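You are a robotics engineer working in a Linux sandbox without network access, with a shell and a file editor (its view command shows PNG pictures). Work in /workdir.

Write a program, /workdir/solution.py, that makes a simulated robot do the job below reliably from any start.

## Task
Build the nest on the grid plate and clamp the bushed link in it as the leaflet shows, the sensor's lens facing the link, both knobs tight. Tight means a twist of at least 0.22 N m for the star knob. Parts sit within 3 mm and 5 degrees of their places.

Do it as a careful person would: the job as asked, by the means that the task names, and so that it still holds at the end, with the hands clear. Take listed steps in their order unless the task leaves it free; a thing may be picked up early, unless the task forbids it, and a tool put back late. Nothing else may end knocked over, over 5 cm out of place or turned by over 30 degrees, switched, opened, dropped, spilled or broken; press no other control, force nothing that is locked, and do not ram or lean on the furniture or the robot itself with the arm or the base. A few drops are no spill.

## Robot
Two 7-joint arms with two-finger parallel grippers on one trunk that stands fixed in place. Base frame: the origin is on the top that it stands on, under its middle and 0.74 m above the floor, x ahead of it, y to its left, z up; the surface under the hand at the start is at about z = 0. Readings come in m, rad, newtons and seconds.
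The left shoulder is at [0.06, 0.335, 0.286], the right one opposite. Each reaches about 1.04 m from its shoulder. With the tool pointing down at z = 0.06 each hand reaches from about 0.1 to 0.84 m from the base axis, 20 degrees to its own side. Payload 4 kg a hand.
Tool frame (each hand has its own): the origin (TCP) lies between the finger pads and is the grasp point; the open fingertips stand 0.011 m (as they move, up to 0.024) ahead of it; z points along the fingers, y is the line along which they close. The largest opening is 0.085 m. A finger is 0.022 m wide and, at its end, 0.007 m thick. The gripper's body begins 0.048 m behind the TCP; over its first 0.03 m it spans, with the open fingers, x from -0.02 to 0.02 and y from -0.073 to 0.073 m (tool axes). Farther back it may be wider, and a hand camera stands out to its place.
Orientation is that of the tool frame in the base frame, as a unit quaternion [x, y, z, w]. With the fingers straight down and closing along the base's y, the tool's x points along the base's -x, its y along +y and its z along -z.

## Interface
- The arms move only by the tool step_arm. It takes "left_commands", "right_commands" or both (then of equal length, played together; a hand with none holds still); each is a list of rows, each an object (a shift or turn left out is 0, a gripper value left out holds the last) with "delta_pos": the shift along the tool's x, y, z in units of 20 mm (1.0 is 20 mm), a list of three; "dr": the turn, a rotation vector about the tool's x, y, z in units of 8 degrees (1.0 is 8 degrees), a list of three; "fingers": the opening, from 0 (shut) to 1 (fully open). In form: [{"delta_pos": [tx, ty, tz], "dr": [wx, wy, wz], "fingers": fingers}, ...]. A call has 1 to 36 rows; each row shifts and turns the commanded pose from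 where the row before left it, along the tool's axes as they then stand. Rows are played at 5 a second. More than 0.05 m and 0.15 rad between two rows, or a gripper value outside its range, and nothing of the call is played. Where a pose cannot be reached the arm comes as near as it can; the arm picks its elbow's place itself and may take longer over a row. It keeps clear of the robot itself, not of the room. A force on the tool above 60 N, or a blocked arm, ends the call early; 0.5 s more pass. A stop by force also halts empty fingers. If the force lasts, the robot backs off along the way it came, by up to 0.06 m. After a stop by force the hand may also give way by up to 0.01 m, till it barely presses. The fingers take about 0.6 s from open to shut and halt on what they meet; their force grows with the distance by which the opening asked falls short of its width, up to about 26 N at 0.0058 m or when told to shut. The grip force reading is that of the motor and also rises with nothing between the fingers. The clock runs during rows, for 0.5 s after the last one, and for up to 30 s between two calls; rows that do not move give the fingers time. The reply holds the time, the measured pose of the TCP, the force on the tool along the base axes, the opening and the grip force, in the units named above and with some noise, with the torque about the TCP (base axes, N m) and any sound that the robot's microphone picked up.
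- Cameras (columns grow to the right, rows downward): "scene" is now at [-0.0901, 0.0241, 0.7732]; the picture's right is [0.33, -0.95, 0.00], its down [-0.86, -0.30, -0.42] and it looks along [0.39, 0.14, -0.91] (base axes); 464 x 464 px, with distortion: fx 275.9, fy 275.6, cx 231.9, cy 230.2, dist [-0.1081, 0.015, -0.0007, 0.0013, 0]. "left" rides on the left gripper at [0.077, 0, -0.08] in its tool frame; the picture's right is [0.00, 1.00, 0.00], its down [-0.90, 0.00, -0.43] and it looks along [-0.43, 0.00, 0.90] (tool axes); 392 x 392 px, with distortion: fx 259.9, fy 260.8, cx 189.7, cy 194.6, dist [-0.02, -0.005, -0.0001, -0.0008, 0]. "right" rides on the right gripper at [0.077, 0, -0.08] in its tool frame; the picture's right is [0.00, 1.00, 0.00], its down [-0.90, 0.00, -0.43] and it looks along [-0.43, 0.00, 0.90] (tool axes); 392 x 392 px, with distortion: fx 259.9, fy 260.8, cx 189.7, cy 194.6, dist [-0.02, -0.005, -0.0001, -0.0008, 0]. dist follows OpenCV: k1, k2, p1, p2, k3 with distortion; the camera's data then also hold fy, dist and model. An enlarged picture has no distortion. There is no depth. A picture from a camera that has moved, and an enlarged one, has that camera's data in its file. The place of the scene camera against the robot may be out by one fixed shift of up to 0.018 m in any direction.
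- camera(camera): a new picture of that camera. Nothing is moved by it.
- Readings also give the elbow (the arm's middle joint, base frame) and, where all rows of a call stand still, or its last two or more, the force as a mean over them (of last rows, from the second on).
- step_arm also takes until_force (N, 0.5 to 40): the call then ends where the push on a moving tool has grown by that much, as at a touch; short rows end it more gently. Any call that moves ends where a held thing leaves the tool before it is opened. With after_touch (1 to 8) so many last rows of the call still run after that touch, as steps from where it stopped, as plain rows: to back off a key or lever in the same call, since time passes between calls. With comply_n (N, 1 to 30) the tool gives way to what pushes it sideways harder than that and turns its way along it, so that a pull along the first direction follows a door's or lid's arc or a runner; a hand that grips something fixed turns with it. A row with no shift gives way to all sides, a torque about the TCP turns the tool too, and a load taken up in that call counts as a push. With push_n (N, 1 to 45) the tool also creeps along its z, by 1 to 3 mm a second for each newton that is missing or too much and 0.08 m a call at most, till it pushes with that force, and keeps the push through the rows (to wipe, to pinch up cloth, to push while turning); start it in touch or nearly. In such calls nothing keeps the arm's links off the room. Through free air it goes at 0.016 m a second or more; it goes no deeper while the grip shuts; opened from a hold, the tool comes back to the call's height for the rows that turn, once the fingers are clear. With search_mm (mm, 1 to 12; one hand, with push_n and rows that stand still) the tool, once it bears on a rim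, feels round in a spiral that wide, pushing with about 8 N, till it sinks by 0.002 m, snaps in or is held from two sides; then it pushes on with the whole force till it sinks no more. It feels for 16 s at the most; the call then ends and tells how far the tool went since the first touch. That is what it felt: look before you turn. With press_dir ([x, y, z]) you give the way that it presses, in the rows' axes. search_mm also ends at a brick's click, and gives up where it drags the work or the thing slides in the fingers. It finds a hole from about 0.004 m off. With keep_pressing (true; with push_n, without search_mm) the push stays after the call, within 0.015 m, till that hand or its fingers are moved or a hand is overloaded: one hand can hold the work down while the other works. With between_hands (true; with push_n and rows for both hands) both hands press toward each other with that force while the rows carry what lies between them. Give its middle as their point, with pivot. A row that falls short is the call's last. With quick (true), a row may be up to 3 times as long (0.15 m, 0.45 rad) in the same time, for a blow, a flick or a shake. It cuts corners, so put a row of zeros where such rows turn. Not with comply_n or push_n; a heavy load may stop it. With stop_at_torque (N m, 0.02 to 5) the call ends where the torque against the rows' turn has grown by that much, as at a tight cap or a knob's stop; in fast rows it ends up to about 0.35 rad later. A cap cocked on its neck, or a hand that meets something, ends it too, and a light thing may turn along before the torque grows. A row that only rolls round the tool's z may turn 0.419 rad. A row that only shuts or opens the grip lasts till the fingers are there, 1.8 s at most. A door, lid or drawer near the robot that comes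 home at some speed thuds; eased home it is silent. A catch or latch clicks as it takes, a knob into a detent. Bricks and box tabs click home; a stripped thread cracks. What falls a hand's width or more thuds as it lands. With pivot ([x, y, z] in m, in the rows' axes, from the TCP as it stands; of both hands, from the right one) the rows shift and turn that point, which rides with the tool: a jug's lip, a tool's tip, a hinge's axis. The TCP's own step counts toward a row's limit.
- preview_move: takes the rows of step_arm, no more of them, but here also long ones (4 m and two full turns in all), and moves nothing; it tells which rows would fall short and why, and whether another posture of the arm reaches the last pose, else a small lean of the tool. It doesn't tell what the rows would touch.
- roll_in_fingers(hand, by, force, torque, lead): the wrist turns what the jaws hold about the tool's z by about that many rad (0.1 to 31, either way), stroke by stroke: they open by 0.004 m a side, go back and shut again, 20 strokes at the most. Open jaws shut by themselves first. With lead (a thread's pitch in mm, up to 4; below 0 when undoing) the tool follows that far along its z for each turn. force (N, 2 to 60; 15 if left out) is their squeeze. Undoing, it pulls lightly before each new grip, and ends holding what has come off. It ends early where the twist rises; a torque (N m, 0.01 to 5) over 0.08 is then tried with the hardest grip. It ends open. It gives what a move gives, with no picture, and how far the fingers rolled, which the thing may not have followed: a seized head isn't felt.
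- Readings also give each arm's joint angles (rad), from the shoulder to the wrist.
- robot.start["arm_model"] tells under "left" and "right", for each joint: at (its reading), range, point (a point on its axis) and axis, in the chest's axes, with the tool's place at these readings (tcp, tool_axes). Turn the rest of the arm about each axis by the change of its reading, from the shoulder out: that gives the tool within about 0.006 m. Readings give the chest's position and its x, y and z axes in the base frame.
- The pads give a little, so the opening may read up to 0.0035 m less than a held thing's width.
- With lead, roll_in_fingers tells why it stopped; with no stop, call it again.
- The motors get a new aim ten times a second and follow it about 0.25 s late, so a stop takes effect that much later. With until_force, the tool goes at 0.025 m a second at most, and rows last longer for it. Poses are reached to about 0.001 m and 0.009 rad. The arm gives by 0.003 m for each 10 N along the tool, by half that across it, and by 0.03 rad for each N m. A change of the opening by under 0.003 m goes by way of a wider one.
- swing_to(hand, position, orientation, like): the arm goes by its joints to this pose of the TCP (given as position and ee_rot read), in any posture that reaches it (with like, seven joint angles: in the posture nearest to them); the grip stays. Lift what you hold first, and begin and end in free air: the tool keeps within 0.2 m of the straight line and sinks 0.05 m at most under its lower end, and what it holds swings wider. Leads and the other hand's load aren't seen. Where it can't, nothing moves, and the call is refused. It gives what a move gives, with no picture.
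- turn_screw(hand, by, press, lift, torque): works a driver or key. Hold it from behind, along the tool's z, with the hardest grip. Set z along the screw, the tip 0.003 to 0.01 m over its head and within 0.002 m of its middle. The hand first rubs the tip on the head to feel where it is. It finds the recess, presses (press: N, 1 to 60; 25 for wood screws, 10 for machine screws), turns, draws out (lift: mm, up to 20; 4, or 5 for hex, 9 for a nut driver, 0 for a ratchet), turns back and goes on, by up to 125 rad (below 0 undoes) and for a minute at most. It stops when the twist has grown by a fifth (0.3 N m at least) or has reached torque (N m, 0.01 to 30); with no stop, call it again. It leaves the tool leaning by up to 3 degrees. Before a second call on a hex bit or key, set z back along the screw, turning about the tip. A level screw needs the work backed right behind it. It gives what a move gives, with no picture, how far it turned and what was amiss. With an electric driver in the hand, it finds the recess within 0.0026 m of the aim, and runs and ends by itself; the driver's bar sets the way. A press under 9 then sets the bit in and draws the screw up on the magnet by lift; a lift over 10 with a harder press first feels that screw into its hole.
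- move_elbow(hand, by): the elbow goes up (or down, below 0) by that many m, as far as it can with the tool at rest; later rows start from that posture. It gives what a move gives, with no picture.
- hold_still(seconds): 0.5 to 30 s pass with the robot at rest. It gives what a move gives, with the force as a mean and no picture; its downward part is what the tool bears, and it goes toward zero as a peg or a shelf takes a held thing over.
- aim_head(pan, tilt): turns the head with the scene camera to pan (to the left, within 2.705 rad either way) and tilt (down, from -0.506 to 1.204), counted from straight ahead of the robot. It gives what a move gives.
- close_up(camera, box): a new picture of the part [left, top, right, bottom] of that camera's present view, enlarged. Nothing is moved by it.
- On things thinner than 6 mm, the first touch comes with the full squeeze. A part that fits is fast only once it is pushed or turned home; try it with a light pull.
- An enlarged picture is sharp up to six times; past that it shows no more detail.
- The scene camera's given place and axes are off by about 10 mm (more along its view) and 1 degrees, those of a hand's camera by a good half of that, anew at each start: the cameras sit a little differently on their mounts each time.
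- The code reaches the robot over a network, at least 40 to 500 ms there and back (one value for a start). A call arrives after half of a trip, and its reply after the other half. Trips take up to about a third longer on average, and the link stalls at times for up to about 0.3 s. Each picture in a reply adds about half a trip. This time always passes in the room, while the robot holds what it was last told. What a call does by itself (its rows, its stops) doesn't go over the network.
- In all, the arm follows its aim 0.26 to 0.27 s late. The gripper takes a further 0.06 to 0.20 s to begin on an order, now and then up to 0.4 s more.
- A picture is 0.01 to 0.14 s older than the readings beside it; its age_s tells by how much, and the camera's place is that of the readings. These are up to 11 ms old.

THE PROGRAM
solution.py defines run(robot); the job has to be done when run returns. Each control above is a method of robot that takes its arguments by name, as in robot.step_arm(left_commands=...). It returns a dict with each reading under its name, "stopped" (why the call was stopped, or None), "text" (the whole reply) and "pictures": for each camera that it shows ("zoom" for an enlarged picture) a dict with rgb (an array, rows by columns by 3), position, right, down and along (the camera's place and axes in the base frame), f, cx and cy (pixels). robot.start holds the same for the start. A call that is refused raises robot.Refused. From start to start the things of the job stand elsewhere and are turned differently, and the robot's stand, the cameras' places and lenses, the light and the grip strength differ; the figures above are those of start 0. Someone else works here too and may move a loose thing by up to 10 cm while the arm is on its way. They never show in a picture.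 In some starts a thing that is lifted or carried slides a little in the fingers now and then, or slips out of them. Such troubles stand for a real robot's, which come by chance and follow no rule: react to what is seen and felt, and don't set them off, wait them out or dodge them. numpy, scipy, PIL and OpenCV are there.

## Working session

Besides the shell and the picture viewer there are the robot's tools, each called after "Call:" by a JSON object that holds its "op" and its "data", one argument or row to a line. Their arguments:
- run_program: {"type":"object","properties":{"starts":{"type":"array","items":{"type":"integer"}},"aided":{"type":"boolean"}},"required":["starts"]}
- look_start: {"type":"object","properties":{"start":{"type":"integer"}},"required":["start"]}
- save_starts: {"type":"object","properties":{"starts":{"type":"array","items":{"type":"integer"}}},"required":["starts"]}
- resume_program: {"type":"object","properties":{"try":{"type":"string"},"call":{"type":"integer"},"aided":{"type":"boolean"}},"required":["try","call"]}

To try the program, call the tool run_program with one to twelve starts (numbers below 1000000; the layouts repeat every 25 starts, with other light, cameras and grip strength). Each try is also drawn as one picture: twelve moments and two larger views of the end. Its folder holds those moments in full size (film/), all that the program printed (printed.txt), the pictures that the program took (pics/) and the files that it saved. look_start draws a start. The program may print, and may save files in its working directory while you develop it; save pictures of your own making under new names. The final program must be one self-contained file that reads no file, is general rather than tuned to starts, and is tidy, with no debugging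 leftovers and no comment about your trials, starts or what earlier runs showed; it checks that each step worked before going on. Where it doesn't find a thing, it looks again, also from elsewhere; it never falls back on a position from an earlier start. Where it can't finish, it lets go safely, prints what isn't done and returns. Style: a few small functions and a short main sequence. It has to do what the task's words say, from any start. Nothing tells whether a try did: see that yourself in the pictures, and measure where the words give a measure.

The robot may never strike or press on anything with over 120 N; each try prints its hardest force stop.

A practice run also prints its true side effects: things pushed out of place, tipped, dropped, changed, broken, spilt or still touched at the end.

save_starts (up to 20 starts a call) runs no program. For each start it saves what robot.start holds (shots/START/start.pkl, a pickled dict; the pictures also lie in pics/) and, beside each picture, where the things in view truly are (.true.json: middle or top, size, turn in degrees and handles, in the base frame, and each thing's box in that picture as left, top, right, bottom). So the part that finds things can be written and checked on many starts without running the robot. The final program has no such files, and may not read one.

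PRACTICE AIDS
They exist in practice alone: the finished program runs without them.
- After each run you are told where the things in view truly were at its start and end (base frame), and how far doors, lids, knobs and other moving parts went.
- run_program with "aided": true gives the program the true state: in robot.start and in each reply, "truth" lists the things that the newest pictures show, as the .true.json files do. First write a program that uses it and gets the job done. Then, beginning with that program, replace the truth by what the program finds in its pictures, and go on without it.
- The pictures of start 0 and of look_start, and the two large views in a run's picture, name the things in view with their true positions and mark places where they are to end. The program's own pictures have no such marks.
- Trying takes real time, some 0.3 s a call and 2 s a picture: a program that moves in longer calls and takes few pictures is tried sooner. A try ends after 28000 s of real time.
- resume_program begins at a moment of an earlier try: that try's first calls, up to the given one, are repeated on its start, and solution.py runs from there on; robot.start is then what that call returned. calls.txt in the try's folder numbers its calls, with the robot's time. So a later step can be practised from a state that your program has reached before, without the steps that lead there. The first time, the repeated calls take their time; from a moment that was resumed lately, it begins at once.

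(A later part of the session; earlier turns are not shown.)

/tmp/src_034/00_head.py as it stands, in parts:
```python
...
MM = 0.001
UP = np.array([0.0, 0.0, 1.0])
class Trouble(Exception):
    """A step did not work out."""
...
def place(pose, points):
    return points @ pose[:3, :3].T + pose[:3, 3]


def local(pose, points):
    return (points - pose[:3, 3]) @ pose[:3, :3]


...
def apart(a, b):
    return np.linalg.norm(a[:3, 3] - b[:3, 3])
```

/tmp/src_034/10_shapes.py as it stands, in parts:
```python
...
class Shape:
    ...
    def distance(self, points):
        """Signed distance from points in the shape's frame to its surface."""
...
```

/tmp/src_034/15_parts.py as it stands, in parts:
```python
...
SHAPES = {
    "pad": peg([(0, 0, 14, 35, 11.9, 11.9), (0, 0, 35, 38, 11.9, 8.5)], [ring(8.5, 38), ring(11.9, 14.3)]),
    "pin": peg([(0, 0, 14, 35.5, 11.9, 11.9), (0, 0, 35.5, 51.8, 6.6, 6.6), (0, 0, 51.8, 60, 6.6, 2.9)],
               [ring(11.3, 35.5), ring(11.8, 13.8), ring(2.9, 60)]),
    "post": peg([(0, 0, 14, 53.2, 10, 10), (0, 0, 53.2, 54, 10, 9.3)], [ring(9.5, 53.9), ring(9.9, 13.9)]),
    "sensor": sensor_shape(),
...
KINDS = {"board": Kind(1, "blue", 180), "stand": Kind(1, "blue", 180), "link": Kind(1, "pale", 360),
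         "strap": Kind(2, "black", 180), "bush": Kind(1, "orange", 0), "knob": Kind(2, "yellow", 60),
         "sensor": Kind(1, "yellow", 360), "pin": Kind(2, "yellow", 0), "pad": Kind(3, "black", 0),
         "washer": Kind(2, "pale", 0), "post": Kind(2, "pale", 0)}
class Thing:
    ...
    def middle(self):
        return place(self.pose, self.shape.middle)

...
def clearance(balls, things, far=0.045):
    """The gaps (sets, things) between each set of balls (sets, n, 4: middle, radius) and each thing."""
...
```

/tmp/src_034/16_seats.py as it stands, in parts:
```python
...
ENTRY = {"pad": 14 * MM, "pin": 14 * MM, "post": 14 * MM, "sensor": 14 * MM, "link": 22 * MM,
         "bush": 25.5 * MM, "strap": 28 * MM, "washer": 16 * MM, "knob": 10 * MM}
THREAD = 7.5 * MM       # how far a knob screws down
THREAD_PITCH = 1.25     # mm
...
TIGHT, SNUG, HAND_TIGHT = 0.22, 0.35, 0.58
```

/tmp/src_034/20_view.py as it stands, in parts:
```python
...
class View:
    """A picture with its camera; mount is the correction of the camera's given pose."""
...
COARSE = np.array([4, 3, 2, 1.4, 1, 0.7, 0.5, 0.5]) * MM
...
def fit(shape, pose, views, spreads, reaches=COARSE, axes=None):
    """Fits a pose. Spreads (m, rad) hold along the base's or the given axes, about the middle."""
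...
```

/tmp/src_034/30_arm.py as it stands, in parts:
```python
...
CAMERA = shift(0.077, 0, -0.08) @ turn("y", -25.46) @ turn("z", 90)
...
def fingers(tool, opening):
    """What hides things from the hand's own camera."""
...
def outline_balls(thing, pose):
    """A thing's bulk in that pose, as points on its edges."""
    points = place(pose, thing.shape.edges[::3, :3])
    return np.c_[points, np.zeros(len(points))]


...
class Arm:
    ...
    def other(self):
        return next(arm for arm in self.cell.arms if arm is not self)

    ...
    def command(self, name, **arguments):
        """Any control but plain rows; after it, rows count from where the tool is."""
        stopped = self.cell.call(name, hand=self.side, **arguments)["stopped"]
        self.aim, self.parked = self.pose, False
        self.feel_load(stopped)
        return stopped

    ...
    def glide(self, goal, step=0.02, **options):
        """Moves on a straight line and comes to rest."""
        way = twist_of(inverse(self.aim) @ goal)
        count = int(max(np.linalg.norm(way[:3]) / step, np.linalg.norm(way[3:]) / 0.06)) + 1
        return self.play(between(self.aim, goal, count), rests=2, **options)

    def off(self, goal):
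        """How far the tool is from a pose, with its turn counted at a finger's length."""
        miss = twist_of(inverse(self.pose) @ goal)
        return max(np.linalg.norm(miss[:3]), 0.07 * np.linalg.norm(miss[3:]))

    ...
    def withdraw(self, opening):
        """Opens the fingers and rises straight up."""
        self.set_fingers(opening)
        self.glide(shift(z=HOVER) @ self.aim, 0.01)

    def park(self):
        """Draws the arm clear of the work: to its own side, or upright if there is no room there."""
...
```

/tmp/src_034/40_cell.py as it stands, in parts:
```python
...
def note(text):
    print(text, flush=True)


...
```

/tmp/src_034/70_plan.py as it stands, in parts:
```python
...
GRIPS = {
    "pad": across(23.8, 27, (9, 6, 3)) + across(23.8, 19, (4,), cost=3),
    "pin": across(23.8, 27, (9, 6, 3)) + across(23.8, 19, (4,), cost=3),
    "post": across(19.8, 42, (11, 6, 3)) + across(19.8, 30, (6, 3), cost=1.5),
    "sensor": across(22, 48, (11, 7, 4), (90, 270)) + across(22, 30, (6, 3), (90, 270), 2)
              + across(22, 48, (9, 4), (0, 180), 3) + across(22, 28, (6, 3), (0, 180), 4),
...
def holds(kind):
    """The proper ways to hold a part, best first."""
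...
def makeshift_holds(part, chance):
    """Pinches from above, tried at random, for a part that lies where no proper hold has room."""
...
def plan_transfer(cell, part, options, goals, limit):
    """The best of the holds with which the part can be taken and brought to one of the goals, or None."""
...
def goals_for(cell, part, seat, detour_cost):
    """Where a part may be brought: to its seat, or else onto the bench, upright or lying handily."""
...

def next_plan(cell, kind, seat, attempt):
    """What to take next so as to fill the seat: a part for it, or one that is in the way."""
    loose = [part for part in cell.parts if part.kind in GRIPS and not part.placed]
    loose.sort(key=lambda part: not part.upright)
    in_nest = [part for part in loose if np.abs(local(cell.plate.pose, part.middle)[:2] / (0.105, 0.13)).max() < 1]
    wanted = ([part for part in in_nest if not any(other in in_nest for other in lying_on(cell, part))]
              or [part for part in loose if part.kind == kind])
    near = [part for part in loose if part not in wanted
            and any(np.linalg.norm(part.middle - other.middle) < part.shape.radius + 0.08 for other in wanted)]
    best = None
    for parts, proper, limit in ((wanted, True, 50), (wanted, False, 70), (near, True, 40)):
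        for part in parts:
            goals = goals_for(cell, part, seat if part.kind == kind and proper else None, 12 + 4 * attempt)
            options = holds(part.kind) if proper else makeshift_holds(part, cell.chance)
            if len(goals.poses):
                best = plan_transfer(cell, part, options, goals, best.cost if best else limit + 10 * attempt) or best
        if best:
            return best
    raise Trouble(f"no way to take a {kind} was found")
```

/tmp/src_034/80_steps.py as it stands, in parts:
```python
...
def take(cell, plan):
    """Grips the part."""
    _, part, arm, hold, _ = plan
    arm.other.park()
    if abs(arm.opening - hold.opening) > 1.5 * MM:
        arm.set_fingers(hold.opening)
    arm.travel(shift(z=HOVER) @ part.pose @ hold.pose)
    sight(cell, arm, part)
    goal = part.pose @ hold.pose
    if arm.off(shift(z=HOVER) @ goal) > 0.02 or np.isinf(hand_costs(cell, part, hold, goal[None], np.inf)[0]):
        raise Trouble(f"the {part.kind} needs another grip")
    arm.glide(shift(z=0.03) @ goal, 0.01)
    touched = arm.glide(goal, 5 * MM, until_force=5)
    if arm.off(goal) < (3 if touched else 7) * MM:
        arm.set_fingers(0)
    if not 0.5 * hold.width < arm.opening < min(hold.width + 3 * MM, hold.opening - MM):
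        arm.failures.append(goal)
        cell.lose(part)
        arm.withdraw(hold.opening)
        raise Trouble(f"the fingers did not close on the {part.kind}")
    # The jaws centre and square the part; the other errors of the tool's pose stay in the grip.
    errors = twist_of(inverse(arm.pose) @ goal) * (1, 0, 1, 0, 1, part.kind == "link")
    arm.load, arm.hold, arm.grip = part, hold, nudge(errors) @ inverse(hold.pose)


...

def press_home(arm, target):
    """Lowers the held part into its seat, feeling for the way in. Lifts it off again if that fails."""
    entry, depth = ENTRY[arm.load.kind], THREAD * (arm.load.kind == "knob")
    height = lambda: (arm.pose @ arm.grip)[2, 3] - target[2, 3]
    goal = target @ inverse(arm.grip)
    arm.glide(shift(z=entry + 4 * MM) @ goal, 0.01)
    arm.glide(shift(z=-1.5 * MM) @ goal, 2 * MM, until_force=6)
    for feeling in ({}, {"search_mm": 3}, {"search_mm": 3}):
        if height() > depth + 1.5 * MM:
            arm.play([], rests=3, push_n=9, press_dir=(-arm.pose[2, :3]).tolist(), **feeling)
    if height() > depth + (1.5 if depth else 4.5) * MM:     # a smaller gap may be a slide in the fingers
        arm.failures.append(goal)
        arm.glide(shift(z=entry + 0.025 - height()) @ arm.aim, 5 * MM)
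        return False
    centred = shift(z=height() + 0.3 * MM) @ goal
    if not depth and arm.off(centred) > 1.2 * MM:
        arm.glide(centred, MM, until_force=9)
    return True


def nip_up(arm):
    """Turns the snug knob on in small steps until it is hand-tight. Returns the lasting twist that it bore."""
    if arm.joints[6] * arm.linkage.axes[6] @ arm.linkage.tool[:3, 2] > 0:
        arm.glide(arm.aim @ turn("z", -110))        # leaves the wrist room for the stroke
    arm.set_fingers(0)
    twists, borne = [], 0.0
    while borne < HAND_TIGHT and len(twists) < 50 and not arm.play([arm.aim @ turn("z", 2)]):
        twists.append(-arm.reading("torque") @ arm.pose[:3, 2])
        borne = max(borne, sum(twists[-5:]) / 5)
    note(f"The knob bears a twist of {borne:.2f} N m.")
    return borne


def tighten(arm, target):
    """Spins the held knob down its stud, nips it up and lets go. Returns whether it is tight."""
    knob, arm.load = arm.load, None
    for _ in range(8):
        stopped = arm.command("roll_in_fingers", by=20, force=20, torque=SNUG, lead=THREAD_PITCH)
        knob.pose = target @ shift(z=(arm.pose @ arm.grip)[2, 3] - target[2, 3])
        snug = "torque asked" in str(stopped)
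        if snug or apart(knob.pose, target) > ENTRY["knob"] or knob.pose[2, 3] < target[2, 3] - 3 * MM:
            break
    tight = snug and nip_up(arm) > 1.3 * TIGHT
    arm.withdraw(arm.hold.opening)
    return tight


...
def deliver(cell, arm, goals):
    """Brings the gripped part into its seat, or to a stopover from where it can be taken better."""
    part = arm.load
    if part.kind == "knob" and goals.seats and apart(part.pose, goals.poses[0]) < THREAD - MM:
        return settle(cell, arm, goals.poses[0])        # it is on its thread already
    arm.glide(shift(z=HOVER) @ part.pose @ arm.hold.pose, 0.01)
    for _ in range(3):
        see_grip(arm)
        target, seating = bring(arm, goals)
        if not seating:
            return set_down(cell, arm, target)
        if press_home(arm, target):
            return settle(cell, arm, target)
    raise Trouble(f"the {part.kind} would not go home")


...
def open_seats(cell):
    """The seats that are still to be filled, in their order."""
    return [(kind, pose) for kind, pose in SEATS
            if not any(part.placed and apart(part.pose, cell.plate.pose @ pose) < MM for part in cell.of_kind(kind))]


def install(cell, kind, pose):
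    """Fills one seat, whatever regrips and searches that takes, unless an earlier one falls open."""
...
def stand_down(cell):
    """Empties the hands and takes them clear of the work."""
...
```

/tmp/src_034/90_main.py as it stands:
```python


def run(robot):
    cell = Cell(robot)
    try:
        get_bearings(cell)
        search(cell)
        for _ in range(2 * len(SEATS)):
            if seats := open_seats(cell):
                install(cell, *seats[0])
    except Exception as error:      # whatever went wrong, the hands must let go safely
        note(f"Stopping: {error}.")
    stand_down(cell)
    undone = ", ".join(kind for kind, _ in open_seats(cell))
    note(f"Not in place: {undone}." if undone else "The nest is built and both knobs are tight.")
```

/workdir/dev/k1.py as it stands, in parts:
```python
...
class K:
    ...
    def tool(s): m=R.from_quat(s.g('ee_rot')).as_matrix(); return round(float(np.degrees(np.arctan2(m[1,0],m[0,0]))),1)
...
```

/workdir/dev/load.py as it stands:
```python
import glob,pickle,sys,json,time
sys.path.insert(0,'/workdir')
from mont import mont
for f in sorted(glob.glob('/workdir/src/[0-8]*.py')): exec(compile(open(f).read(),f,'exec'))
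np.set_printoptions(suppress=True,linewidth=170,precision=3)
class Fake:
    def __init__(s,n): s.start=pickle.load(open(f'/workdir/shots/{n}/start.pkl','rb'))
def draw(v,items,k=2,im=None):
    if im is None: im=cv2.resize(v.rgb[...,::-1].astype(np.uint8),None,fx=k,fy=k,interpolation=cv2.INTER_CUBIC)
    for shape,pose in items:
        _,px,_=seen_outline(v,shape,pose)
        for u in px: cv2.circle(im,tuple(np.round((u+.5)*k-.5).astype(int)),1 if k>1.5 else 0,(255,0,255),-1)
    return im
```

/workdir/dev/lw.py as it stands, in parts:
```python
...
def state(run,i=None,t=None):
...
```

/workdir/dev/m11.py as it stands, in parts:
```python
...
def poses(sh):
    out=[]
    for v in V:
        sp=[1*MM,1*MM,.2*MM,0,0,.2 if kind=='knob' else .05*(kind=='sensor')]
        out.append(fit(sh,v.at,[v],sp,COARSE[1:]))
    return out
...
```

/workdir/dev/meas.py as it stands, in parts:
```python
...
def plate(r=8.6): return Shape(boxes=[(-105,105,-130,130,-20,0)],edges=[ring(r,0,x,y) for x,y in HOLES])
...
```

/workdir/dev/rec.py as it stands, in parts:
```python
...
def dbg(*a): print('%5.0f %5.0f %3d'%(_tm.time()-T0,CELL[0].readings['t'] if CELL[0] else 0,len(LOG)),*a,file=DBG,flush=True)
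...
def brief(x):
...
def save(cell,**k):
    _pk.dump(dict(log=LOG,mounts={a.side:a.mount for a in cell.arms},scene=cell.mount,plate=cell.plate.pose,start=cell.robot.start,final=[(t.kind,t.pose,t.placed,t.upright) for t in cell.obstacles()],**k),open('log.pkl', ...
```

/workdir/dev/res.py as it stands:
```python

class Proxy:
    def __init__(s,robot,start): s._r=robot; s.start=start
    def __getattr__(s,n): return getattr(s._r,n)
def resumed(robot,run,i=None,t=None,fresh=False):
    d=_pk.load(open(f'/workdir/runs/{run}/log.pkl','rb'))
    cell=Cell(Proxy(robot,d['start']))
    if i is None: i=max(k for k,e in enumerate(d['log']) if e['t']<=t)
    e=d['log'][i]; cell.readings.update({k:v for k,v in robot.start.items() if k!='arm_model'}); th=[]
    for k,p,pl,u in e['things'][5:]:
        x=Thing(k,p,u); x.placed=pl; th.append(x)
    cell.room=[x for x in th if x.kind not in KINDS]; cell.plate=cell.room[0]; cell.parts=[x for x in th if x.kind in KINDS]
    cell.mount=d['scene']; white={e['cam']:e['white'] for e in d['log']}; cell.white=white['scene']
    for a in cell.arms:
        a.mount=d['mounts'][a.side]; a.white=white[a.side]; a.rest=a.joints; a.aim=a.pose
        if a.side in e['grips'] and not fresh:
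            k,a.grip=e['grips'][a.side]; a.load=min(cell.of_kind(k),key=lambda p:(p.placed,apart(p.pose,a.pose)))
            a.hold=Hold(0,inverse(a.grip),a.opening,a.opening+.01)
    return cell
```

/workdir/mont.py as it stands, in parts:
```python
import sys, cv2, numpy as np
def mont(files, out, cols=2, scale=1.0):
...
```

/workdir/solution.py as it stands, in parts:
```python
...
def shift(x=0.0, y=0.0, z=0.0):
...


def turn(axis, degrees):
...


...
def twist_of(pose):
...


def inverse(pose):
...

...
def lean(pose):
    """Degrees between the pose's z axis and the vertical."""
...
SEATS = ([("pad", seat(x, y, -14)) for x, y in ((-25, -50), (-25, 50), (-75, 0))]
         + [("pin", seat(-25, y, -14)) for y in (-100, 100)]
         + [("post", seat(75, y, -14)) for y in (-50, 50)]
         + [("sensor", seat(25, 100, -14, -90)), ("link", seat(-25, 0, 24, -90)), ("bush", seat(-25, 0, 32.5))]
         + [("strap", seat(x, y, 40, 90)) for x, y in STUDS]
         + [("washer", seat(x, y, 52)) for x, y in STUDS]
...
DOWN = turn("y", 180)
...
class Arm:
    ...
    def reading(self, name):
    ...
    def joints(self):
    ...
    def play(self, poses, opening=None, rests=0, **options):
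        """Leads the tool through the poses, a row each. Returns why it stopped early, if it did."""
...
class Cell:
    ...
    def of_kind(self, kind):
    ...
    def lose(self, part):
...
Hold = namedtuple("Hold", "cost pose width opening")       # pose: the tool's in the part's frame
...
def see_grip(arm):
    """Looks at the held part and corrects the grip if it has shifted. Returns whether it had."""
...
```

Call:
{"op": "run_program", "data": {
  "starts": [89],
  "aided": true
}}

```text
start 89: the program ran to its end; ended at 216 s after 117 calls; force stops 0; side effects: none; picture: runs/040_start89/film.png
truly, at the start (base frame, m): rest pad middle [0.469, 0.283, 0.019], turned 28.0 degrees; rest pad middle [0.35, 0.666, 0.019], turned 168.0 degrees; rest pad middle [0.511, 0.598, 0.019], turned -51.0 degrees; part sensor middle [0.425, 0.379, 0.03], turned 16.0 degrees; locating pin middle [0.145, 0.34, 0.03], turned 160.0 degrees; locating pin middle [0.273, 0.648, 0.03], turned -94.0 degrees; heel post middle [0.651, 0.509, 0.027], turned 166.0 degrees; alloy link middle [0.218, -0.061, 0.017], turned 96.0 degrees; orange bush middle [0.182, 0.143, 0.018], turned -68.0 degrees; clamp strap middle [0.39, -0.037, 0.006], turned -154.0 degrees; thick washer middle [0.423, 0.545, 0.011], turned -86.0 degrees; clamp strap middle [0.561, -0.067, 0.006], turned -42.0 degrees; thick washer middle [0.427, 0.485, 0.011], turned -86.0 degrees; star knob middle [0.335, -0.216, 0.011], turned 61.0 degrees; star knob middle [0.418, -0.199, 0.011], turned -164.0 degrees; leaflet middle [0.615, 0.219, 0.133], turned -89.0 degrees
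truly, at the end (base frame, m): rest pad middle [0.469, 0.283, 0.019], turned 28.0 degrees; rest pad middle [0.35, 0.666, 0.019], turned 168.0 degrees; rest pad middle [0.511, 0.598, 0.019], turned -51.0 degrees; part sensor middle [0.425, 0.379, 0.03], turned 16.0 degrees; locating pin middle [0.145, 0.34, 0.03], turned 160.0 degrees; locating pin middle [0.273, 0.648, 0.03], turned -94.0 degrees; heel post middle [0.211, 0.69, 0.027], turned -100.0 degrees; heel post middle [0.651, 0.509, 0.027], turned 166.0 degrees; alloy link middle [0.218, -0.061, 0.017], turned 96.0 degrees; orange bush middle [0.182, 0.143, 0.018], turned -68.0 degrees; clamp strap middle [0.39, -0.037, 0.006], turned -154.0 degrees; thick washer middle [0.423, 0.545, 0.011], turned -86.0 degrees; clamp strap middle [0.561, -0.067, 0.006], turned -42.0 degrees; thick washer middle [0.427, 0.485, 0.011], turned -86.0 degrees; star knob middle [0.335, -0.216, 0.011], turned 61.0 degrees; star knob middle [0.418, -0.199, 0.011], turned -164.0 degrees
[0.33  0.2   0.032] -0.07385752537482888 ['board[325.5 495.   11. ] l0 h90', 'stand[425.3 513.7   5.2] l0 h95', 'washer[427.6 484.8  11. ] l0 h0', 'pad[349.7 665.8  19. ] l0 h0', 'pad[511.9 598.1  19. ] l0 h0', 'washer[424. 545.  11.] l0 h0', 'sensor[425.  379.3  29.8] l0 h18', 'post[651.  508.4  27. ] l0 h0', 'pad[469.7 282.8  19. ] l0 h0', 'pin[145.7 340.3  30. ] l0 h0', 'bush[182.4 143.3  17.2] l0 h0', 'strap[560.7 -67.    6. ] l0 h138', 'strap[389.9 -36.5   6. ] l0 h26', 'link[216.7 -61.3  17. ] l0 h96', 'knob[ 334.2 -215.7   11. ] l0 h31', 'knob[ 417.4 -198.5   11. ] l0 h-14', 'pin[272.7 648.2  30. ] l0 h0', 'post[210.7 690.6  27. ] l0 h0']
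```

```bash
cd /workdir && cat > dev/late.py <<'E'
def late(robot,run='040_start89',held=True):
    cell=resumed(robot,run,i=-1,fresh=True)
    for kind,pose in SEATS:
        if kind!='knob':
            p=next(p for p in cell.of_kind(kind) if not p.placed); p.pose=cell.plate.pose@pose; p.placed=True; p.upright=False
    arm=cell.arms[0]; cell.arms[1].parked=True
    knob=min(cell.of_kind('knob'),key=lambda p:p.pose[0,3])
    if held:
        arm.load=knob; arm.grip=inverse(shift(z=0.0324)@DOWN@turn('z',90)); arm.hold=Hold(0,inverse(arm.grip),.035,.045)
    else:
        knob.pose=cell.plate.pose@SEATS[-2][1]; cell.lose(knob)
    return cell,arm,cell.plate.pose@SEATS[-2][1]
def kn(arm,tag=''):
    r=arm.cell.robot.camera(camera=arm.side)
    print(tag,'t %.1f'%r['t'],'tcp',np.round(arm.pose[:3,3]*1000,1),'F',arm.reading('force'),'T',arm.reading('torque'),'j7 %.2f'%arm.joints[6],'open %.1f'%(arm.opening*1000),[(t['centre'],t['yaw'],t['tilt'],t['foot_top_z']) for t in r['truth'] if 'knob' in t['name'] and t['centre'][1]>0.05],flush=True)
E
cat > mk2.sh <<'E'
#!/bin/bash
cd /workdir
cat src/[0-9]*.py dev/rec.py dev/trace.py dev/res.py dev/late.py dev/$1.py > solution.py; python3 -m py_compile solution.py; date
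E
chmod +x mk2.sh; cat > dev/y2.py <<'E'
def run(robot):
    cell,arm,target=late(robot); kn(arm,'start')
    try: print('changed',see_grip(arm),np.round(twist_of(inverse(target)@arm.pose@arm.grip),4),lean(arm.pose@arm.grip))
    except Trouble as t: print(t)
    s=arm.play([],rests=3,push_n=9,search_mm=3); print(s,'|',cell.readings['text'].split('\n')[-2:]); kn(arm,'search')
    try: print('changed',see_grip(arm),np.round(twist_of(inverse(target)@arm.pose@arm.grip),4),lean(arm.pose@arm.grip))
    except Trouble as t: print(t)
    s=arm.play([],rests=3,push_n=9,search_mm=3); print(s,'|',cell.readings['text'].split('\n')[-2:]); kn(arm,'search')
    save(cell)
E
./mk2.sh y2
```

```text
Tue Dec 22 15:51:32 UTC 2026
```

Call:
{"op": "resume_program", "data": {
  "try": "038_start89",
  "call": 458,
  "aided": true
}}

```text
start 89: the program crashed; ended at 843 s after 0 calls; force stops 0; side effects: star knob is still touched; picture: runs/041_start89/film.png
truly, at the start (base frame, m): rest pad middle [0.469, 0.283, 0.019], turned 28.0 degrees; rest pad middle [0.35, 0.666, 0.019], turned 168.0 degrees; rest pad middle [0.511, 0.598, 0.019], turned -51.0 degrees; part sensor middle [0.425, 0.379, 0.03], turned 16.0 degrees; locating pin middle [0.145, 0.34, 0.03], turned 160.0 degrees; locating pin middle [0.273, 0.648, 0.03], turned -94.0 degrees; heel post middle [0.651, 0.509, 0.027], turned 166.0 degrees; alloy link middle [0.218, -0.061, 0.017], turned 96.0 degrees; orange bush middle [0.182, 0.143, 0.018], turned -68.0 degrees; clamp strap middle [0.39, -0.037, 0.006], turned -154.0 degrees; thick washer middle [0.423, 0.545, 0.011], turned -86.0 degrees; clamp strap middle [0.561, -0.067, 0.006], turned -42.0 degrees; thick washer middle [0.427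, 0.485, 0.011], turned -86.0 degrees; star knob middle [0.335, -0.216, 0.011], turned 61.0 degrees; star knob middle [0.418, -0.199, 0.011], turned -164.0 degrees; leaflet middle [0.615, 0.219, 0.133], turned -89.0 degrees
truly, at the end (base frame, m): rest pad middle [0.305, 0.15, 0.037], turned 92.0 degrees; part sensor middle [0.355, 0.3, 0.048], turned -90.0 degrees; locating pin middle [0.305, 0.1, 0.048], turned 114.0 degrees; locating pin middle [0.305, 0.3, 0.048], turned 160.0 degrees; heel post middle [0.405, 0.15, 0.045], turned 128.0 degrees; heel post middle [0.405, 0.25, 0.045], turned 76.0 degrees; alloy link middle [0.285, 0.2, 0.073], turned -90.0 degrees; orange bush middle [0.306, 0.2, 0.082], turned -98.0 degrees; clamp strap middle [0.354, 0.249, 0.078], turned -89.0 degrees; thick washer middle [0.355, 0.15, 0.087], turned -104.0 degrees; clamp strap middle [0.356, 0.15, 0.078], turned 90.0 degrees; thick washer middle [0.355, 0.25, 0.087], turned -85.0 degrees; star knob middle [0.356, 0.25, 0.111], turned 66.0 degrees; star knob middle [0.418, -0.199, 0.011], turned -164.0 degrees; leaflet middle [0.615, 0.219, 0.133], turned -89.0 degrees; blue parts board middle [0.325, 0.495, 0.011], turned -90.0 degrees
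Traceback (most recent call last):
  File "solution.py", line 2258, in run
    cell,arm,target=late(robot); kn(arm,'start')
                    ~~~~^^^^^^^
  File "solution.py", line 2246, in late
    p=next(p for p in cell.of_kind(kind) if not p.placed); p.pose=cell.plate.pose@pose; p.placed=True; p.upright=False
StopIteration
```

```bash
cd /workdir && python3 - <<'E'
s=open('dev/late.py').read()
s=s.replace("    for kind,pose in SEATS:\n","    cell.parts=[Thing(k,p,u) for k,p,pl,u in _pk.load(open(f'/workdir/runs/{run}/log.pkl','rb'))['final'] if k in KINDS]\n    for kind,pose in SEATS:\n",1)
open('dev/late.py','w').write(s)
E
./mk2.sh y2
```

```text
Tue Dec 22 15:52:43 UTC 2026
```

Call:
{"op": "resume_program", "data": {
  "try": "038_start89",
  "call": 458,
  "aided": true
}}

```text
start 89: the program crashed; ended at 844 s after 1 calls; force stops 0; side effects: star knob is still touched; picture: runs/042_start89/film.png
truly, at the start (base frame, m): rest pad middle [0.469, 0.283, 0.019], turned 28.0 degrees; rest pad middle [0.35, 0.666, 0.019], turned 168.0 degrees; rest pad middle [0.511, 0.598, 0.019], turned -51.0 degrees; part sensor middle [0.425, 0.379, 0.03], turned 16.0 degrees; locating pin middle [0.145, 0.34, 0.03], turned 160.0 degrees; locating pin middle [0.273, 0.648, 0.03], turned -94.0 degrees; heel post middle [0.651, 0.509, 0.027], turned 166.0 degrees; alloy link middle [0.218, -0.061, 0.017], turned 96.0 degrees; orange bush middle [0.182, 0.143, 0.018], turned -68.0 degrees; clamp strap middle [0.39, -0.037, 0.006], turned -154.0 degrees; thick washer middle [0.423, 0.545, 0.011], turned -86.0 degrees; clamp strap middle [0.561, -0.067, 0.006], turned -42.0 degrees; thick washer middle [0.427, 0.485, 0.011], turned -86.0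 degrees; star knob middle [0.335, -0.216, 0.011], turned 61.0 degrees; star knob middle [0.418, -0.199, 0.011], turned -164.0 degrees; leaflet middle [0.615, 0.219, 0.133], turned -89.0 degrees
truly, at the end (base frame, m): rest pad middle [0.305, 0.15, 0.037], turned 92.0 degrees; part sensor middle [0.355, 0.3, 0.048], turned -90.0 degrees; locating pin middle [0.305, 0.1, 0.048], turned 114.0 degrees; locating pin middle [0.305, 0.3, 0.048], turned 160.0 degrees; heel post middle [0.405, 0.15, 0.045], turned 128.0 degrees; heel post middle [0.405, 0.25, 0.045], turned 76.0 degrees; alloy link middle [0.285, 0.2, 0.073], turned -90.0 degrees; orange bush middle [0.306, 0.2, 0.082], turned -98.0 degrees; clamp strap middle [0.354, 0.249, 0.078], turned -89.0 degrees; thick washer middle [0.355, 0.15, 0.087], turned -104.0 degrees; clamp strap middle [0.356, 0.15, 0.078], turned 90.0 degrees; thick washer middle [0.355, 0.25, 0.087], turned -85.0 degrees; star knob middle [0.356, 0.25, 0.111], turned 66.0 degrees; star knob middle [0.418, -0.199, 0.011], turned -164.0 degrees; leaflet middle [0.615, 0.219, 0.133], turned -89.0 degrees; blue parts board middle [0.325, 0.495, 0.011], turned -90.0 degrees
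Traceback (most recent call last):
  File "solution.py", line 2259, in run
    cell,arm,target=late(robot); kn(arm,'start')
                                 ~~^^^^^^^^^^^^^
  File "solution.py", line 2257, in kn
    print(tag,'t %.1f'%r['t'],'tcp',np.round(arm.pose[:3,3]*1000,1),'F',arm.reading('force'),'T',arm.reading('torque'),'j7 %.2f'%arm.joints[6],'open %.1f'%(arm.opening*1000),[(t['centre'],t['yaw'],t['tilt'],t['foot_top_z']) for t in r['truth'] if 'knob' in t['name'] and t['centre'][1]>0.05],flush=True)
                       ~^^^^^
KeyError: 't'
```

```bash
cd /workdir && cat runs/042_start89/debug.txt | cut -c1-260
```

```text
(no output)
```

```bash
cd /workdir && sed -i "s/'t %.1f'%r\['t'\]/'t %.1f'%arm.cell.readings['t']/" dev/late.py && ./mk2.sh y2
```

```text
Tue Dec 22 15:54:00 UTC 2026
```

Call:
{"op": "resume_program", "data": {
  "try": "038_start89",
  "call": 458,
  "aided": true
}}

```text
start 89: the program ran to its end; ended at 872 s after 7 calls; force stops 0; side effects: star knob is still touched; picture: runs/043_start89/film.png
truly, at the start (base frame, m): rest pad middle [0.469, 0.283, 0.019], turned 28.0 degrees; rest pad middle [0.35, 0.666, 0.019], turned 168.0 degrees; rest pad middle [0.511, 0.598, 0.019], turned -51.0 degrees; part sensor middle [0.425, 0.379, 0.03], turned 16.0 degrees; locating pin middle [0.145, 0.34, 0.03], turned 160.0 degrees; locating pin middle [0.273, 0.648, 0.03], turned -94.0 degrees; heel post middle [0.651, 0.509, 0.027], turned 166.0 degrees; alloy link middle [0.218, -0.061, 0.017], turned 96.0 degrees; orange bush middle [0.182, 0.143, 0.018], turned -68.0 degrees; clamp strap middle [0.39, -0.037, 0.006], turned -154.0 degrees; thick washer middle [0.423, 0.545, 0.011], turned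 -86.0 degrees; clamp strap middle [0.561, -0.067, 0.006], turned -42.0 degrees; thick washer middle [0.427, 0.485, 0.011], turned -86.0 degrees; star knob middle [0.335, -0.216, 0.011], turned 61.0 degrees; star knob middle [0.418, -0.199, 0.011], turned -164.0 degrees; leaflet middle [0.615, 0.219, 0.133], turned -89.0 degrees
truly, at the end (base frame, m): rest pad middle [0.305, 0.15, 0.037], turned 92.0 degrees; part sensor middle [0.355, 0.3, 0.048], turned -90.0 degrees; locating pin middle [0.305, 0.1, 0.048], turned 114.0 degrees; locating pin middle [0.305, 0.3, 0.048], turned 160.0 degrees; heel post middle [0.405, 0.15, 0.045], turned 128.0 degrees; heel post middle [0.405, 0.25, 0.045], turned 76.0 degrees; alloy link middle [0.285, 0.2, 0.073], turned -90.0 degrees; orange bush middle [0.306, 0.2, 0.082], turned -98.0 degrees; clamp strap middle [0.354, 0.249, 0.078], turned -89.0 degrees; thick washer middle [0.355, 0.15, 0.087], turned -104.0 degrees; clamp strap middle [0.356, 0.15, 0.078], turned 90.0 degrees; thick washer middle [0.355, 0.25, 0.087], turned -85.0 degrees; star knob middle [0.355, 0.25, 0.108], turned 66.0 degrees; star knob middle [0.418, -0.199, 0.011], turned -164.0 degrees; leaflet middle [0.615, 0.219, 0.133], turned -89.0 degrees; blue parts board middle [0.325, 0.495, 0.011], turned -90.0 degrees
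start t 843.3 tcp [355.  250.4 132.5] F [ 0.8 -0.1  0.4] T [-0.01  0.01  0.02] j7 -0.25 open 33.8 [([0.356, 0.25, 0.111], 66.0, 10, [0.096, 0.126])]
changed True [ 0.003  0.001  0.01   0.132 -0.125 -1.46 ] 9.5215662301058
stopped in row 3 (left hand): it sank and bears again, or is held from two sides; the commanded pose is now the measured one | ['head pan, tilt: [0.386, 0.97]', 'stopped in row 3 (left hand): it sank and bears again, or is held from two sides; the commanded pose is now the measured one']
search t 854.0 tcp [354.4 249.7 129.8] F [ 1.2 -0.9  1.3] T [-0.01 -0.01  0.01] j7 -0.25 open 33.0 [([0.355, 0.25, 0.108], 67.0, 0, [0.097, 0.119])]
changed True [ 0.     0.     0.007  0.007 -0.002 -1.444] 0.3770192588603879
None | ['chest axes: [[1.0, 0.0, 0.0001], [0.0, 1.0, 0.0], [-0.0001, 0.0, 1.0]]', 'head pan, tilt: [0.386, 0.97]']
search t 871.8 tcp [354.6 249.8 128.4] F [ 1.4 12.9  8.2] T [ 0.07 -0.12 -0.03] j7 -0.26 open 33.0 [([0.355, 0.25, 0.108], 66.0, 0, [0.097, 0.119])]
```

```bash
cd /workdir && cat runs/043_start89/debug.txt | cut -c1-260
```

```text
    3   843   0 > see_grip left
    4   843   1     inhand 0.36 [-0.1  0.2 -0. ] [ 0.1  0.3 -6.2]
    4   843   1     inhand 0.88 [1.1 0.  1.2] [ 0.2  9.6 -6.4]
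    4   843   1 < see_grip True
   19   854   1       #2 step_arm {'push_n': 9, 'search_mm': 3} [354.4 249.7 129.8] F [1.2, -0.9, 1.3] open 33.0 Tz 0.01 ff 21.7 j7 -0.253 stopped in row 3 (left hand): it sank and bears again, or is held from two sides; the commanded pose is now the measured 
   20   854   1 > see_grip left
   21   854   2     inhand 0.38 [ 0.4 -0.2  0.1] [-0.1 -0.9 -3.2]
   21   854   2     inhand 0.84 [ 0.1 -0.  -0.6] [-0.9 -8.  -0.9]
   21   854   2 < see_grip True
```

```bash
cd /workdir && cat > dev/y3.py <<'E'
def tug(arm):
    z0=arm.pose[2,3]; home=arm.pose.copy()
    s=arm.glide(shift(z=5*MM)@arm.aim,0.7*MM,until_force=4); print('tug',str(s)[:90],'rise %.1f'%((arm.pose[2,3]-z0)*1000)); kn(arm,'tugged')
    s=arm.glide(home,MM,until_force=8); kn(arm,'back')
def run(robot):
    cell,arm,target=late(robot); kn(arm,'start')
    s=arm.play([],rests=3,push_n=9); print(s); kn(arm,'push')
    if arm.pose[2,3]>0.131:
        s=arm.play([],rests=3,push_n=9,search_mm=3); print(s); kn(arm,'search')
    arm.load=None
    s=arm.play([arm.aim@turn('z',-a) for a in range(20,201,20)]); print(s); kn(arm,'wound back')
    for i in range(3):
        s=arm.play([arm.aim@turn('z',a) for a in range(20,121,20)],push_n=4); print(s); kn(arm,'turned')
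        tug(arm)
    s=arm.command("roll_in_fingers", by=20, force=20, torque=SNUG, lead=THREAD_PITCH); print(s,cell.readings['text'].split('\n')[-2:]); kn(arm,'rolled')
    arm.withdraw(0.045)
    s=arm.command("roll_in_fingers", by=20, force=20, torque=SNUG, lead=THREAD_PITCH); print('EMPTY',s,cell.readings['text'].split('\n')[-2:]); kn(arm,'rolled')
E
./mk2.sh y3; cat > dev/t29.py <<'E'
exec(open('/workdir/dev/load.py').read())
d=pickle.load(open('/workdir/runs/040_start89/log.pkl','rb')); white={e['cam']:e['white'] for e in d['log']}
for n in ('501','505'):
    p=json.load(open(f'/workdir/runs/038_start89/pics/{n}_zoom.json')); p['rgb']=cv2.imread(f'/workdir/runs/038_start89/pics/{n}_zoom.png')[...,::-1]
    v=View(p); v.tool=v.given@inverse(CAMERA); v.pose=v.given@d['mounts']['left']; v.white=white['left']; v.hand=[fingers(v.tool,.0338)]
    g=inverse(shift(z=0.0324)@DOWN@turn('z',90))
    pose,s=fit(SHAPES['knob'],v.tool@g,[v],np.array([4*MM,MM,4*MM,.02,.15,.3]),COARSE,v.tool)
    T=inverse(v.tool)
    print(n,v.tool[:3,3],s,(place(T@pose,SHAPES['knob'].middle)-place(g,SHAPES['knob'].middle))*1000,np.degrees(twist_of(T@pose@inverse(g))[3:]),'foot',pose[:3,3])
E
python3 dev/t29.py
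```

```text
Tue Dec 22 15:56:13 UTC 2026
501 [ 0.336 -0.216  0.084] 0.8667329630206749 [-0.67  -0.01   1.511] [ 0.6    0.698 -0.299] foot [ 0.335 -0.215  0.05 ]
505 [0.355 0.25  0.16 ] 0.8860809785353804 [-0.25  -0.052  1.062] [ 0.739  0.945 -0.131] foot [0.355 0.25  0.127]
```

Call:
{"op": "resume_program", "data": {
  "try": "038_start89",
  "call": 458,
  "aided": true
}}

```text
start 89: the program ran to its end; ended at 949 s after 31 calls; force stops 0; side effects: none; picture: runs/044_start89/film.png
truly, at the start (base frame, m): rest pad middle [0.469, 0.283, 0.019], turned 28.0 degrees; rest pad middle [0.35, 0.666, 0.019], turned 168.0 degrees; rest pad middle [0.511, 0.598, 0.019], turned -51.0 degrees; part sensor middle [0.425, 0.379, 0.03], turned 16.0 degrees; locating pin middle [0.145, 0.34, 0.03], turned 160.0 degrees; locating pin middle [0.273, 0.648, 0.03], turned -94.0 degrees; heel post middle [0.651, 0.509, 0.027], turned 166.0 degrees; alloy link middle [0.218, -0.061, 0.017], turned 96.0 degrees; orange bush middle [0.182, 0.143, 0.018], turned -68.0 degrees; clamp strap middle [0.39, -0.037, 0.006], turned -154.0 degrees; thick washer middle [0.423, 0.545, 0.011], turned -86.0 degrees; clamp strap middle [0.561, -0.067, 0.006], turned -42.0 degrees; thick washer middle [0.427, 0.485, 0.011], turned -86.0 degrees; star knob middle [0.335, -0.216, 0.011], turned 61.0 degrees; star knob middle [0.418, -0.199, 0.011], turned -164.0 degrees; leaflet middle [0.615, 0.219, 0.133], turned -89.0 degrees
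truly, at the end (base frame, m): rest pad middle [0.255, 0.2, 0.037], turned 58.0 degrees; rest pad middle [0.305, 0.25, 0.037], turned -36.0 degrees; part sensor middle [0.355, 0.3, 0.048], turned -90.0 degrees; locating pin middle [0.305, 0.3, 0.048], turned 160.0 degrees; heel post middle [0.405, 0.15, 0.045], turned 128.0 degrees; heel post middle [0.405, 0.25, 0.045], turned 76.0 degrees; alloy link middle [0.285, 0.2, 0.073], turned -90.0 degrees; orange bush middle [0.306, 0.2, 0.082], turned -98.0 degrees; clamp strap middle [0.354, 0.249, 0.078], turned -89.0 degrees; thick washer middle [0.355, 0.15, 0.087], turned -104.0 degrees; clamp strap middle [0.356, 0.15, 0.078], turned 90.0 degrees; thick washer middle [0.355, 0.25, 0.087], turned -85.0 degrees; star knob middle [0.355, 0.25, 0.104], turned -21.0 degrees; star knob middle [0.418, -0.199, 0.011], turned -164.0 degrees; leaflet middle [0.615, 0.219, 0.133], turned -89.0 degrees; blue parts board middle [0.325, 0.495, 0.011], turned -90.0 degrees
left hand): it sank and bears again, or is held from two sides; the commanded pose is now the measured one
search t 851.8 tcp [353.5 250.  130.3] F [0.6 0.  1.4] T [ 0.01 -0.01  0.02] j7 -0.25 open 33.4 [([0.355, 0.25, 0.108], 67.0, 0, [0.097, 0.119])]
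None
wound back t 855.3 tcp [353.3 249.6 132.2] F [-1.1  0.1  5.1] T [ 0.07  0.01 -0.21] j7 -2.44 open 36.1 [([0.355, 0.25, 0.108], 70.0, 0, [0.097, 0.119])]
None
turned t 859.3 tcp [355.2 251.5 131.5] F [1.4 3.8 5.6] T [ 0.08 -0.01  0.04] j7 -0.74 open 36.1 [([0.355, 0.25, 0.108], -49.0, 0, [0.097, 0.119])]
tug stopped in row 3 (left hand): the force on the tool changed by as much as was asked; the c rise 0.0
tugged t 860.8 tcp [355.2 251.5 131.5] F [ 1.8  1.6 -1.3] T [ 0.03  0.05 -0.02] j7 -0.75 open 36.1 [([0.355, 0.25, 0.108], -49.0, 0, [0.097, 0.119])]
back t 862.4 tcp [355.2 251.4 131.5] F [ 3.6  3.8 -0.5] T [0.05 0.12 0.06] j7 -0.74 open 36.1 [([0.355, 0.25, 0.108], -49.0, 0, [0.097, 0.119])]
None
turned t 866.4 tcp [356.  249.1 130.7] F [ 3.6 -1.5  2.4] T [ 0.13 -0.14  0.  ] j7 0.83 open 35.6 [([0.355, 0.25, 0.108], -168.0, 0, [0.097, 0.119])]
tug stopped in row 5 (left hand): the force on the tool changed by as much as was asked; the c rise 0.0
tugged t 868.5 tcp [355.9 249.1 130.7] F [ 3.2  0.6 -1.3] T [0.01 0.01 0.  ] j7 0.83 open 35.6 [([0.355, 0.25, 0.108], -168.0, 0, [0.097, 0.119])]
back t 870.1 tcp [356.  249.2 130.7] F [ 3.3 -0.6 -0.5] T [ 0.05 -0.18 -0.02] j7 0.83 open 35.6 [([0.355, 0.25, 0.108], -168.0, 0, [0.097, 0.119])]
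None
turned t 874.2 tcp [353.8 249.6 130.2] F [1.  0.6 2.2] T [-0.02 -0.03  0.05] j7 2.60 open 35.6 [([0.355, 0.25, 0.107], 74.0, 0, [0.096, 0.118])]
tug stopped in row 3 (left hand): the force on the tool changed by as much as was asked; the c rise 0.0
tugged t 875.7 tcp [353.8 249.6 130.2] F [ 0.7 -0.1  0.4] T [ 0.01 -0.05  0.01] j7 2.60 open 35.6 [([0.355, 0.25, 0.107], 74.0, 0, [0.096, 0.118])]
back t 877.3 tcp [353.9 249.6 130.2] F [0.8 2.9 0.3] T [ 0.04 -0.02  0.03] j7 2.60 open 35.6 [([0.355, 0.25, 0.107], 73.0, 0, [0.096, 0.118])]
None ['fingers rolled: 14.312', 'strokes: 6']
rolled t 942.2 tcp [355.1 251.2 127.7] F [0.5 0.6 0.6] T [0.01 0.04 0.02] j7 3.06 open 53.2 [([0.355, 0.25, 0.104], -21.0, 0, [0.093, 0.115])]
EMPTY the jaws are shut, and hold nothing ['strokes: 0', 'stopped: the jaws are shut, and hold nothing']
rolled t 948.4 tcp [355.5 249.9 176.7] F [0.  0.5 0.2] T [-0.01  0.01  0.04] j7 3.06 open 0.2 [([0.355, 0.25, 0.104], -21.0, 0, [0.093, 0.115])]
```

```bash
cd /workdir && python3 - <<'E'
def sub(f,a,b):
    s=open(f).read(); assert s.count(a)==1,(f,a,s.count(a)); open(f,'w').write(s.replace(a,b))
f='src/80_steps.py'
s=open(f).read()
a=s.index('def press_home'); b=s.index('def nip_up')
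s=s[:a]+'''def shortfall(arm, target):
    """How far the held part stands above its seat; for a knob, its rim as seen, above the thread's start."""
    knob = arm.load.kind == "knob"
    if knob:
        see_grip(arm)
    pose = arm.pose @ arm.grip
    return pose[2, 3] - target[2, 3] + knob * (18 * MM * np.hypot(*pose[:2, 2]) - THREAD)


def bears_pull(arm):
    """Whether the gripped part stays where it is under a light pull."""
    start = arm.pose
    arm.glide(shift(z=6 * MM) @ arm.aim, 0.7 * MM, until_force=4)
    return arm.pose[2, 3] - start[2, 3] < 2 * MM


def start_thread(arm):
    """Turns the held knob a little way on without letting go, if it stands square. Returns whether it has taken."""
    if lean(arm.pose @ arm.grip) > 5:
        return False
    arm.play([arm.aim @ turn("z", degrees) for degrees in range(20, 101, 20)], push_n=4)
    return bears_pull(arm)


def press_home(arm, target):
    """Lowers the held part into its seat, feeling for the way in. Lifts it off again if that fails."""
    entry, knob = ENTRY[arm.load.kind], arm.load.kind == "knob"
    goal = target @ inverse(arm.grip)
    arm.glide(shift(z=entry + 4 * MM) @ goal, 0.01)
    arm.glide(shift(z=-1.5 * MM) @ goal, 2 * MM, until_force=6)
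    gap = shortfall(arm, target)
    for feeling in ({}, {"search_mm": 3}, {"search_mm": 3}):
        if gap > 1.5 * MM:
            arm.play([], rests=3, push_n=9, press_dir=(-arm.pose[2, :3]).tolist(), **feeling)
            gap = shortfall(arm, target)
    if not (start_thread(arm) if knob else gap < 4.5 * MM):     # a smaller gap may be a slide in the fingers
        arm.failures.append(goal)
        arm.glide(shift(z=entry + 0.025 - gap) @ arm.aim, 5 * MM)
        return False
    centred = shift(z=gap + 0.3 * MM) @ goal
    if not knob and arm.off(centred) > 1.2 * MM:
        arm.glide(centred, MM, until_force=9)
    return True


'''+s[b:]
open(f,'w').write(s)
sub(f,'''        if snug or apart(knob.pose, target) > ENTRY["knob"] or knob.pose[2, 3] < target[2, 3] - 3 * MM:
''','''        if snug or "hold nothing" in stopped or not -3 * MM < height < ENTRY["knob"]:
''')
sub(f,'''        stopped = arm.command("roll_in_fingers", by=20, force=20, torque=SNUG, lead=THREAD_PITCH)
        knob.pose = target @ shift(z=(arm.pose @ arm.grip)[2, 3] - target[2, 3])
        snug = "torque asked" in str(stopped)
''','''        stopped = str(arm.command("roll_in_fingers", by=20, force=20, torque=SNUG, lead=THREAD_PITCH))
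        height = (arm.pose @ arm.grip)[2, 3] - target[2, 3]
        knob.pose, snug = target @ shift(z=height), "torque asked" in stopped
''')
sub(f,'''    if part.kind == "knob" and goals.seats and apart(part.pose, goals.poses[0]) < THREAD - MM:
''','''    if part.kind == "knob" and goals.seats and apart(part.pose, goals.poses[0]) < ENTRY["knob"] and bears_pull(arm):
''')
sub(f,'''    _, part, arm, hold, _ = plan
    arm.other.park()
''','''    _, part, arm, hold, _ = plan
    part.placed = False
    arm.other.park()
''')
f='src/70_plan.py'
s=open(f).read()
a=s.index('def next_plan'); 
s=s[:a]+'''def uppermost(cell, part):
    """What has to come off first for a part to be lifted: itself if it lies open, None if it is clamped in."""
    lifted = np.array([outline_balls(part, shift(z=rise * MM) @ part.pose) for rise in range(3, 50, 4)])
    over = [other for other in cell.parts
            if other.middle[2] > part.middle[2] and clearance(lifted, [other]).min() < -2 * MM]
    if over:
        return uppermost(cell, max(over, key=lambda other: other.middle[2]))
    return None if part.kind == "knob" and part.placed else part


def neighbours(cell, part):
    """What has to come off first to make room round a part in the nest, the nearest first."""
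    gap = lambda other: other.shape.distance(local(other.pose, part.middle + 0.03 * UP))
    seated = sorted((other for other in cell.parts if other.placed and gap(other) < 0.045), key=gap)
    return [top for other in seated if (top := uppermost(cell, other))]


def next_plan(cell, kind, seat, attempt):
    """What to take next so as to fill the seat: a part for it, or one that is in the way."""
    loose = [part for part in cell.parts if part.kind in GRIPS and not part.placed]
    loose.sort(key=lambda part: not part.upright)
    in_nest = [part for part in loose if np.abs(local(cell.plate.pose, part.middle)[:2] / (0.105, 0.13)).max() < 1]
    wanted = [uppermost(cell, part) or part for part in in_nest] or [part for part in loose if part.kind == kind]
    near = [part for part in loose if part not in wanted
            and any(np.linalg.norm(part.middle - other.middle) < part.shape.radius + 0.08 for other in wanted)]
    hemming = [other for part in in_nest for other in neighbours(cell, part)[:1] if attempt > 1]
    best = None
    for parts, proper, limit in ((wanted, True, 50), (wanted, False, 70), (near, True, 40), (hemming, True, 50)):
        for part in parts:
            seating = proper and part.kind == kind and in_nest in ([], [part])
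            goals = goals_for(cell, part, seat if seating else None, 12 + 4 * attempt)
            options = holds(part.kind) if proper else makeshift_holds(part, cell.chance)
            if len(goals.poses):
                best = plan_transfer(cell, part, options, goals, best.cost if best else limit + 10 * attempt) or best
        if best:
            return best
    raise Trouble(f"no way to take a {kind} was found")
'''
open(f,'w').write(s)
sub('src/90_main.py','range(2 * len(SEATS))','range(3 * len(SEATS))')
E
cat >> dev/late.py <<'E'
for n in ('shortfall','bears_pull','start_thread'): 
    def _w(f,n=n):
        def g(*a):
            r=f(*a); dbg('   ',n,brief(r)); return r
        return g
    globals()[n]=_w(globals()[n])
def finish(cell):
    try:
        for _ in range(3 * len(SEATS)):
            if seats := open_seats(cell):
                install(cell, *seats[0])
    except Trouble as error:
        note(f"Stopping: {error}.")
    finally:
        save(cell)
    stand_down(cell); print('open',[k for k,_ in open_seats(cell)])
E
cat > dev/t30.py <<'E'
exec(open('/workdir/dev/load.py').read()); exec(open('/workdir/dev/lw.py').read())
cell,d,i=state('027_start20',i=-1)
for p in cell.parts: p.placed=p.kind in GRIPS
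nm=lambda p: p and '%s(%d,%d)'%(p.kind,*np.round(local(cell.plate.pose,p.middle)[:2]*1000))
for drop in range(7):
    print([(nm(p),nm(uppermost(cell,p))) for p in cell.parts if p.placed],'\n')
    cell.parts.remove(max(cell.parts,key=lambda p:p.middle[2]))
E
python3 dev/t30.py
```

```text
Traceback (most recent call last):
  File "/workdir/dev/t30.py", line 2, in <module>
    cell,d,i=state('027_start20',i=-1)
             ~~~~~^^^^^^^^^^^^^^^^^^^^
  File "<string>", line 28, in state
FileNotFoundError: [Errno 2] No such file or directory: '/workdir/runs/027_start20/log.pkl'
```

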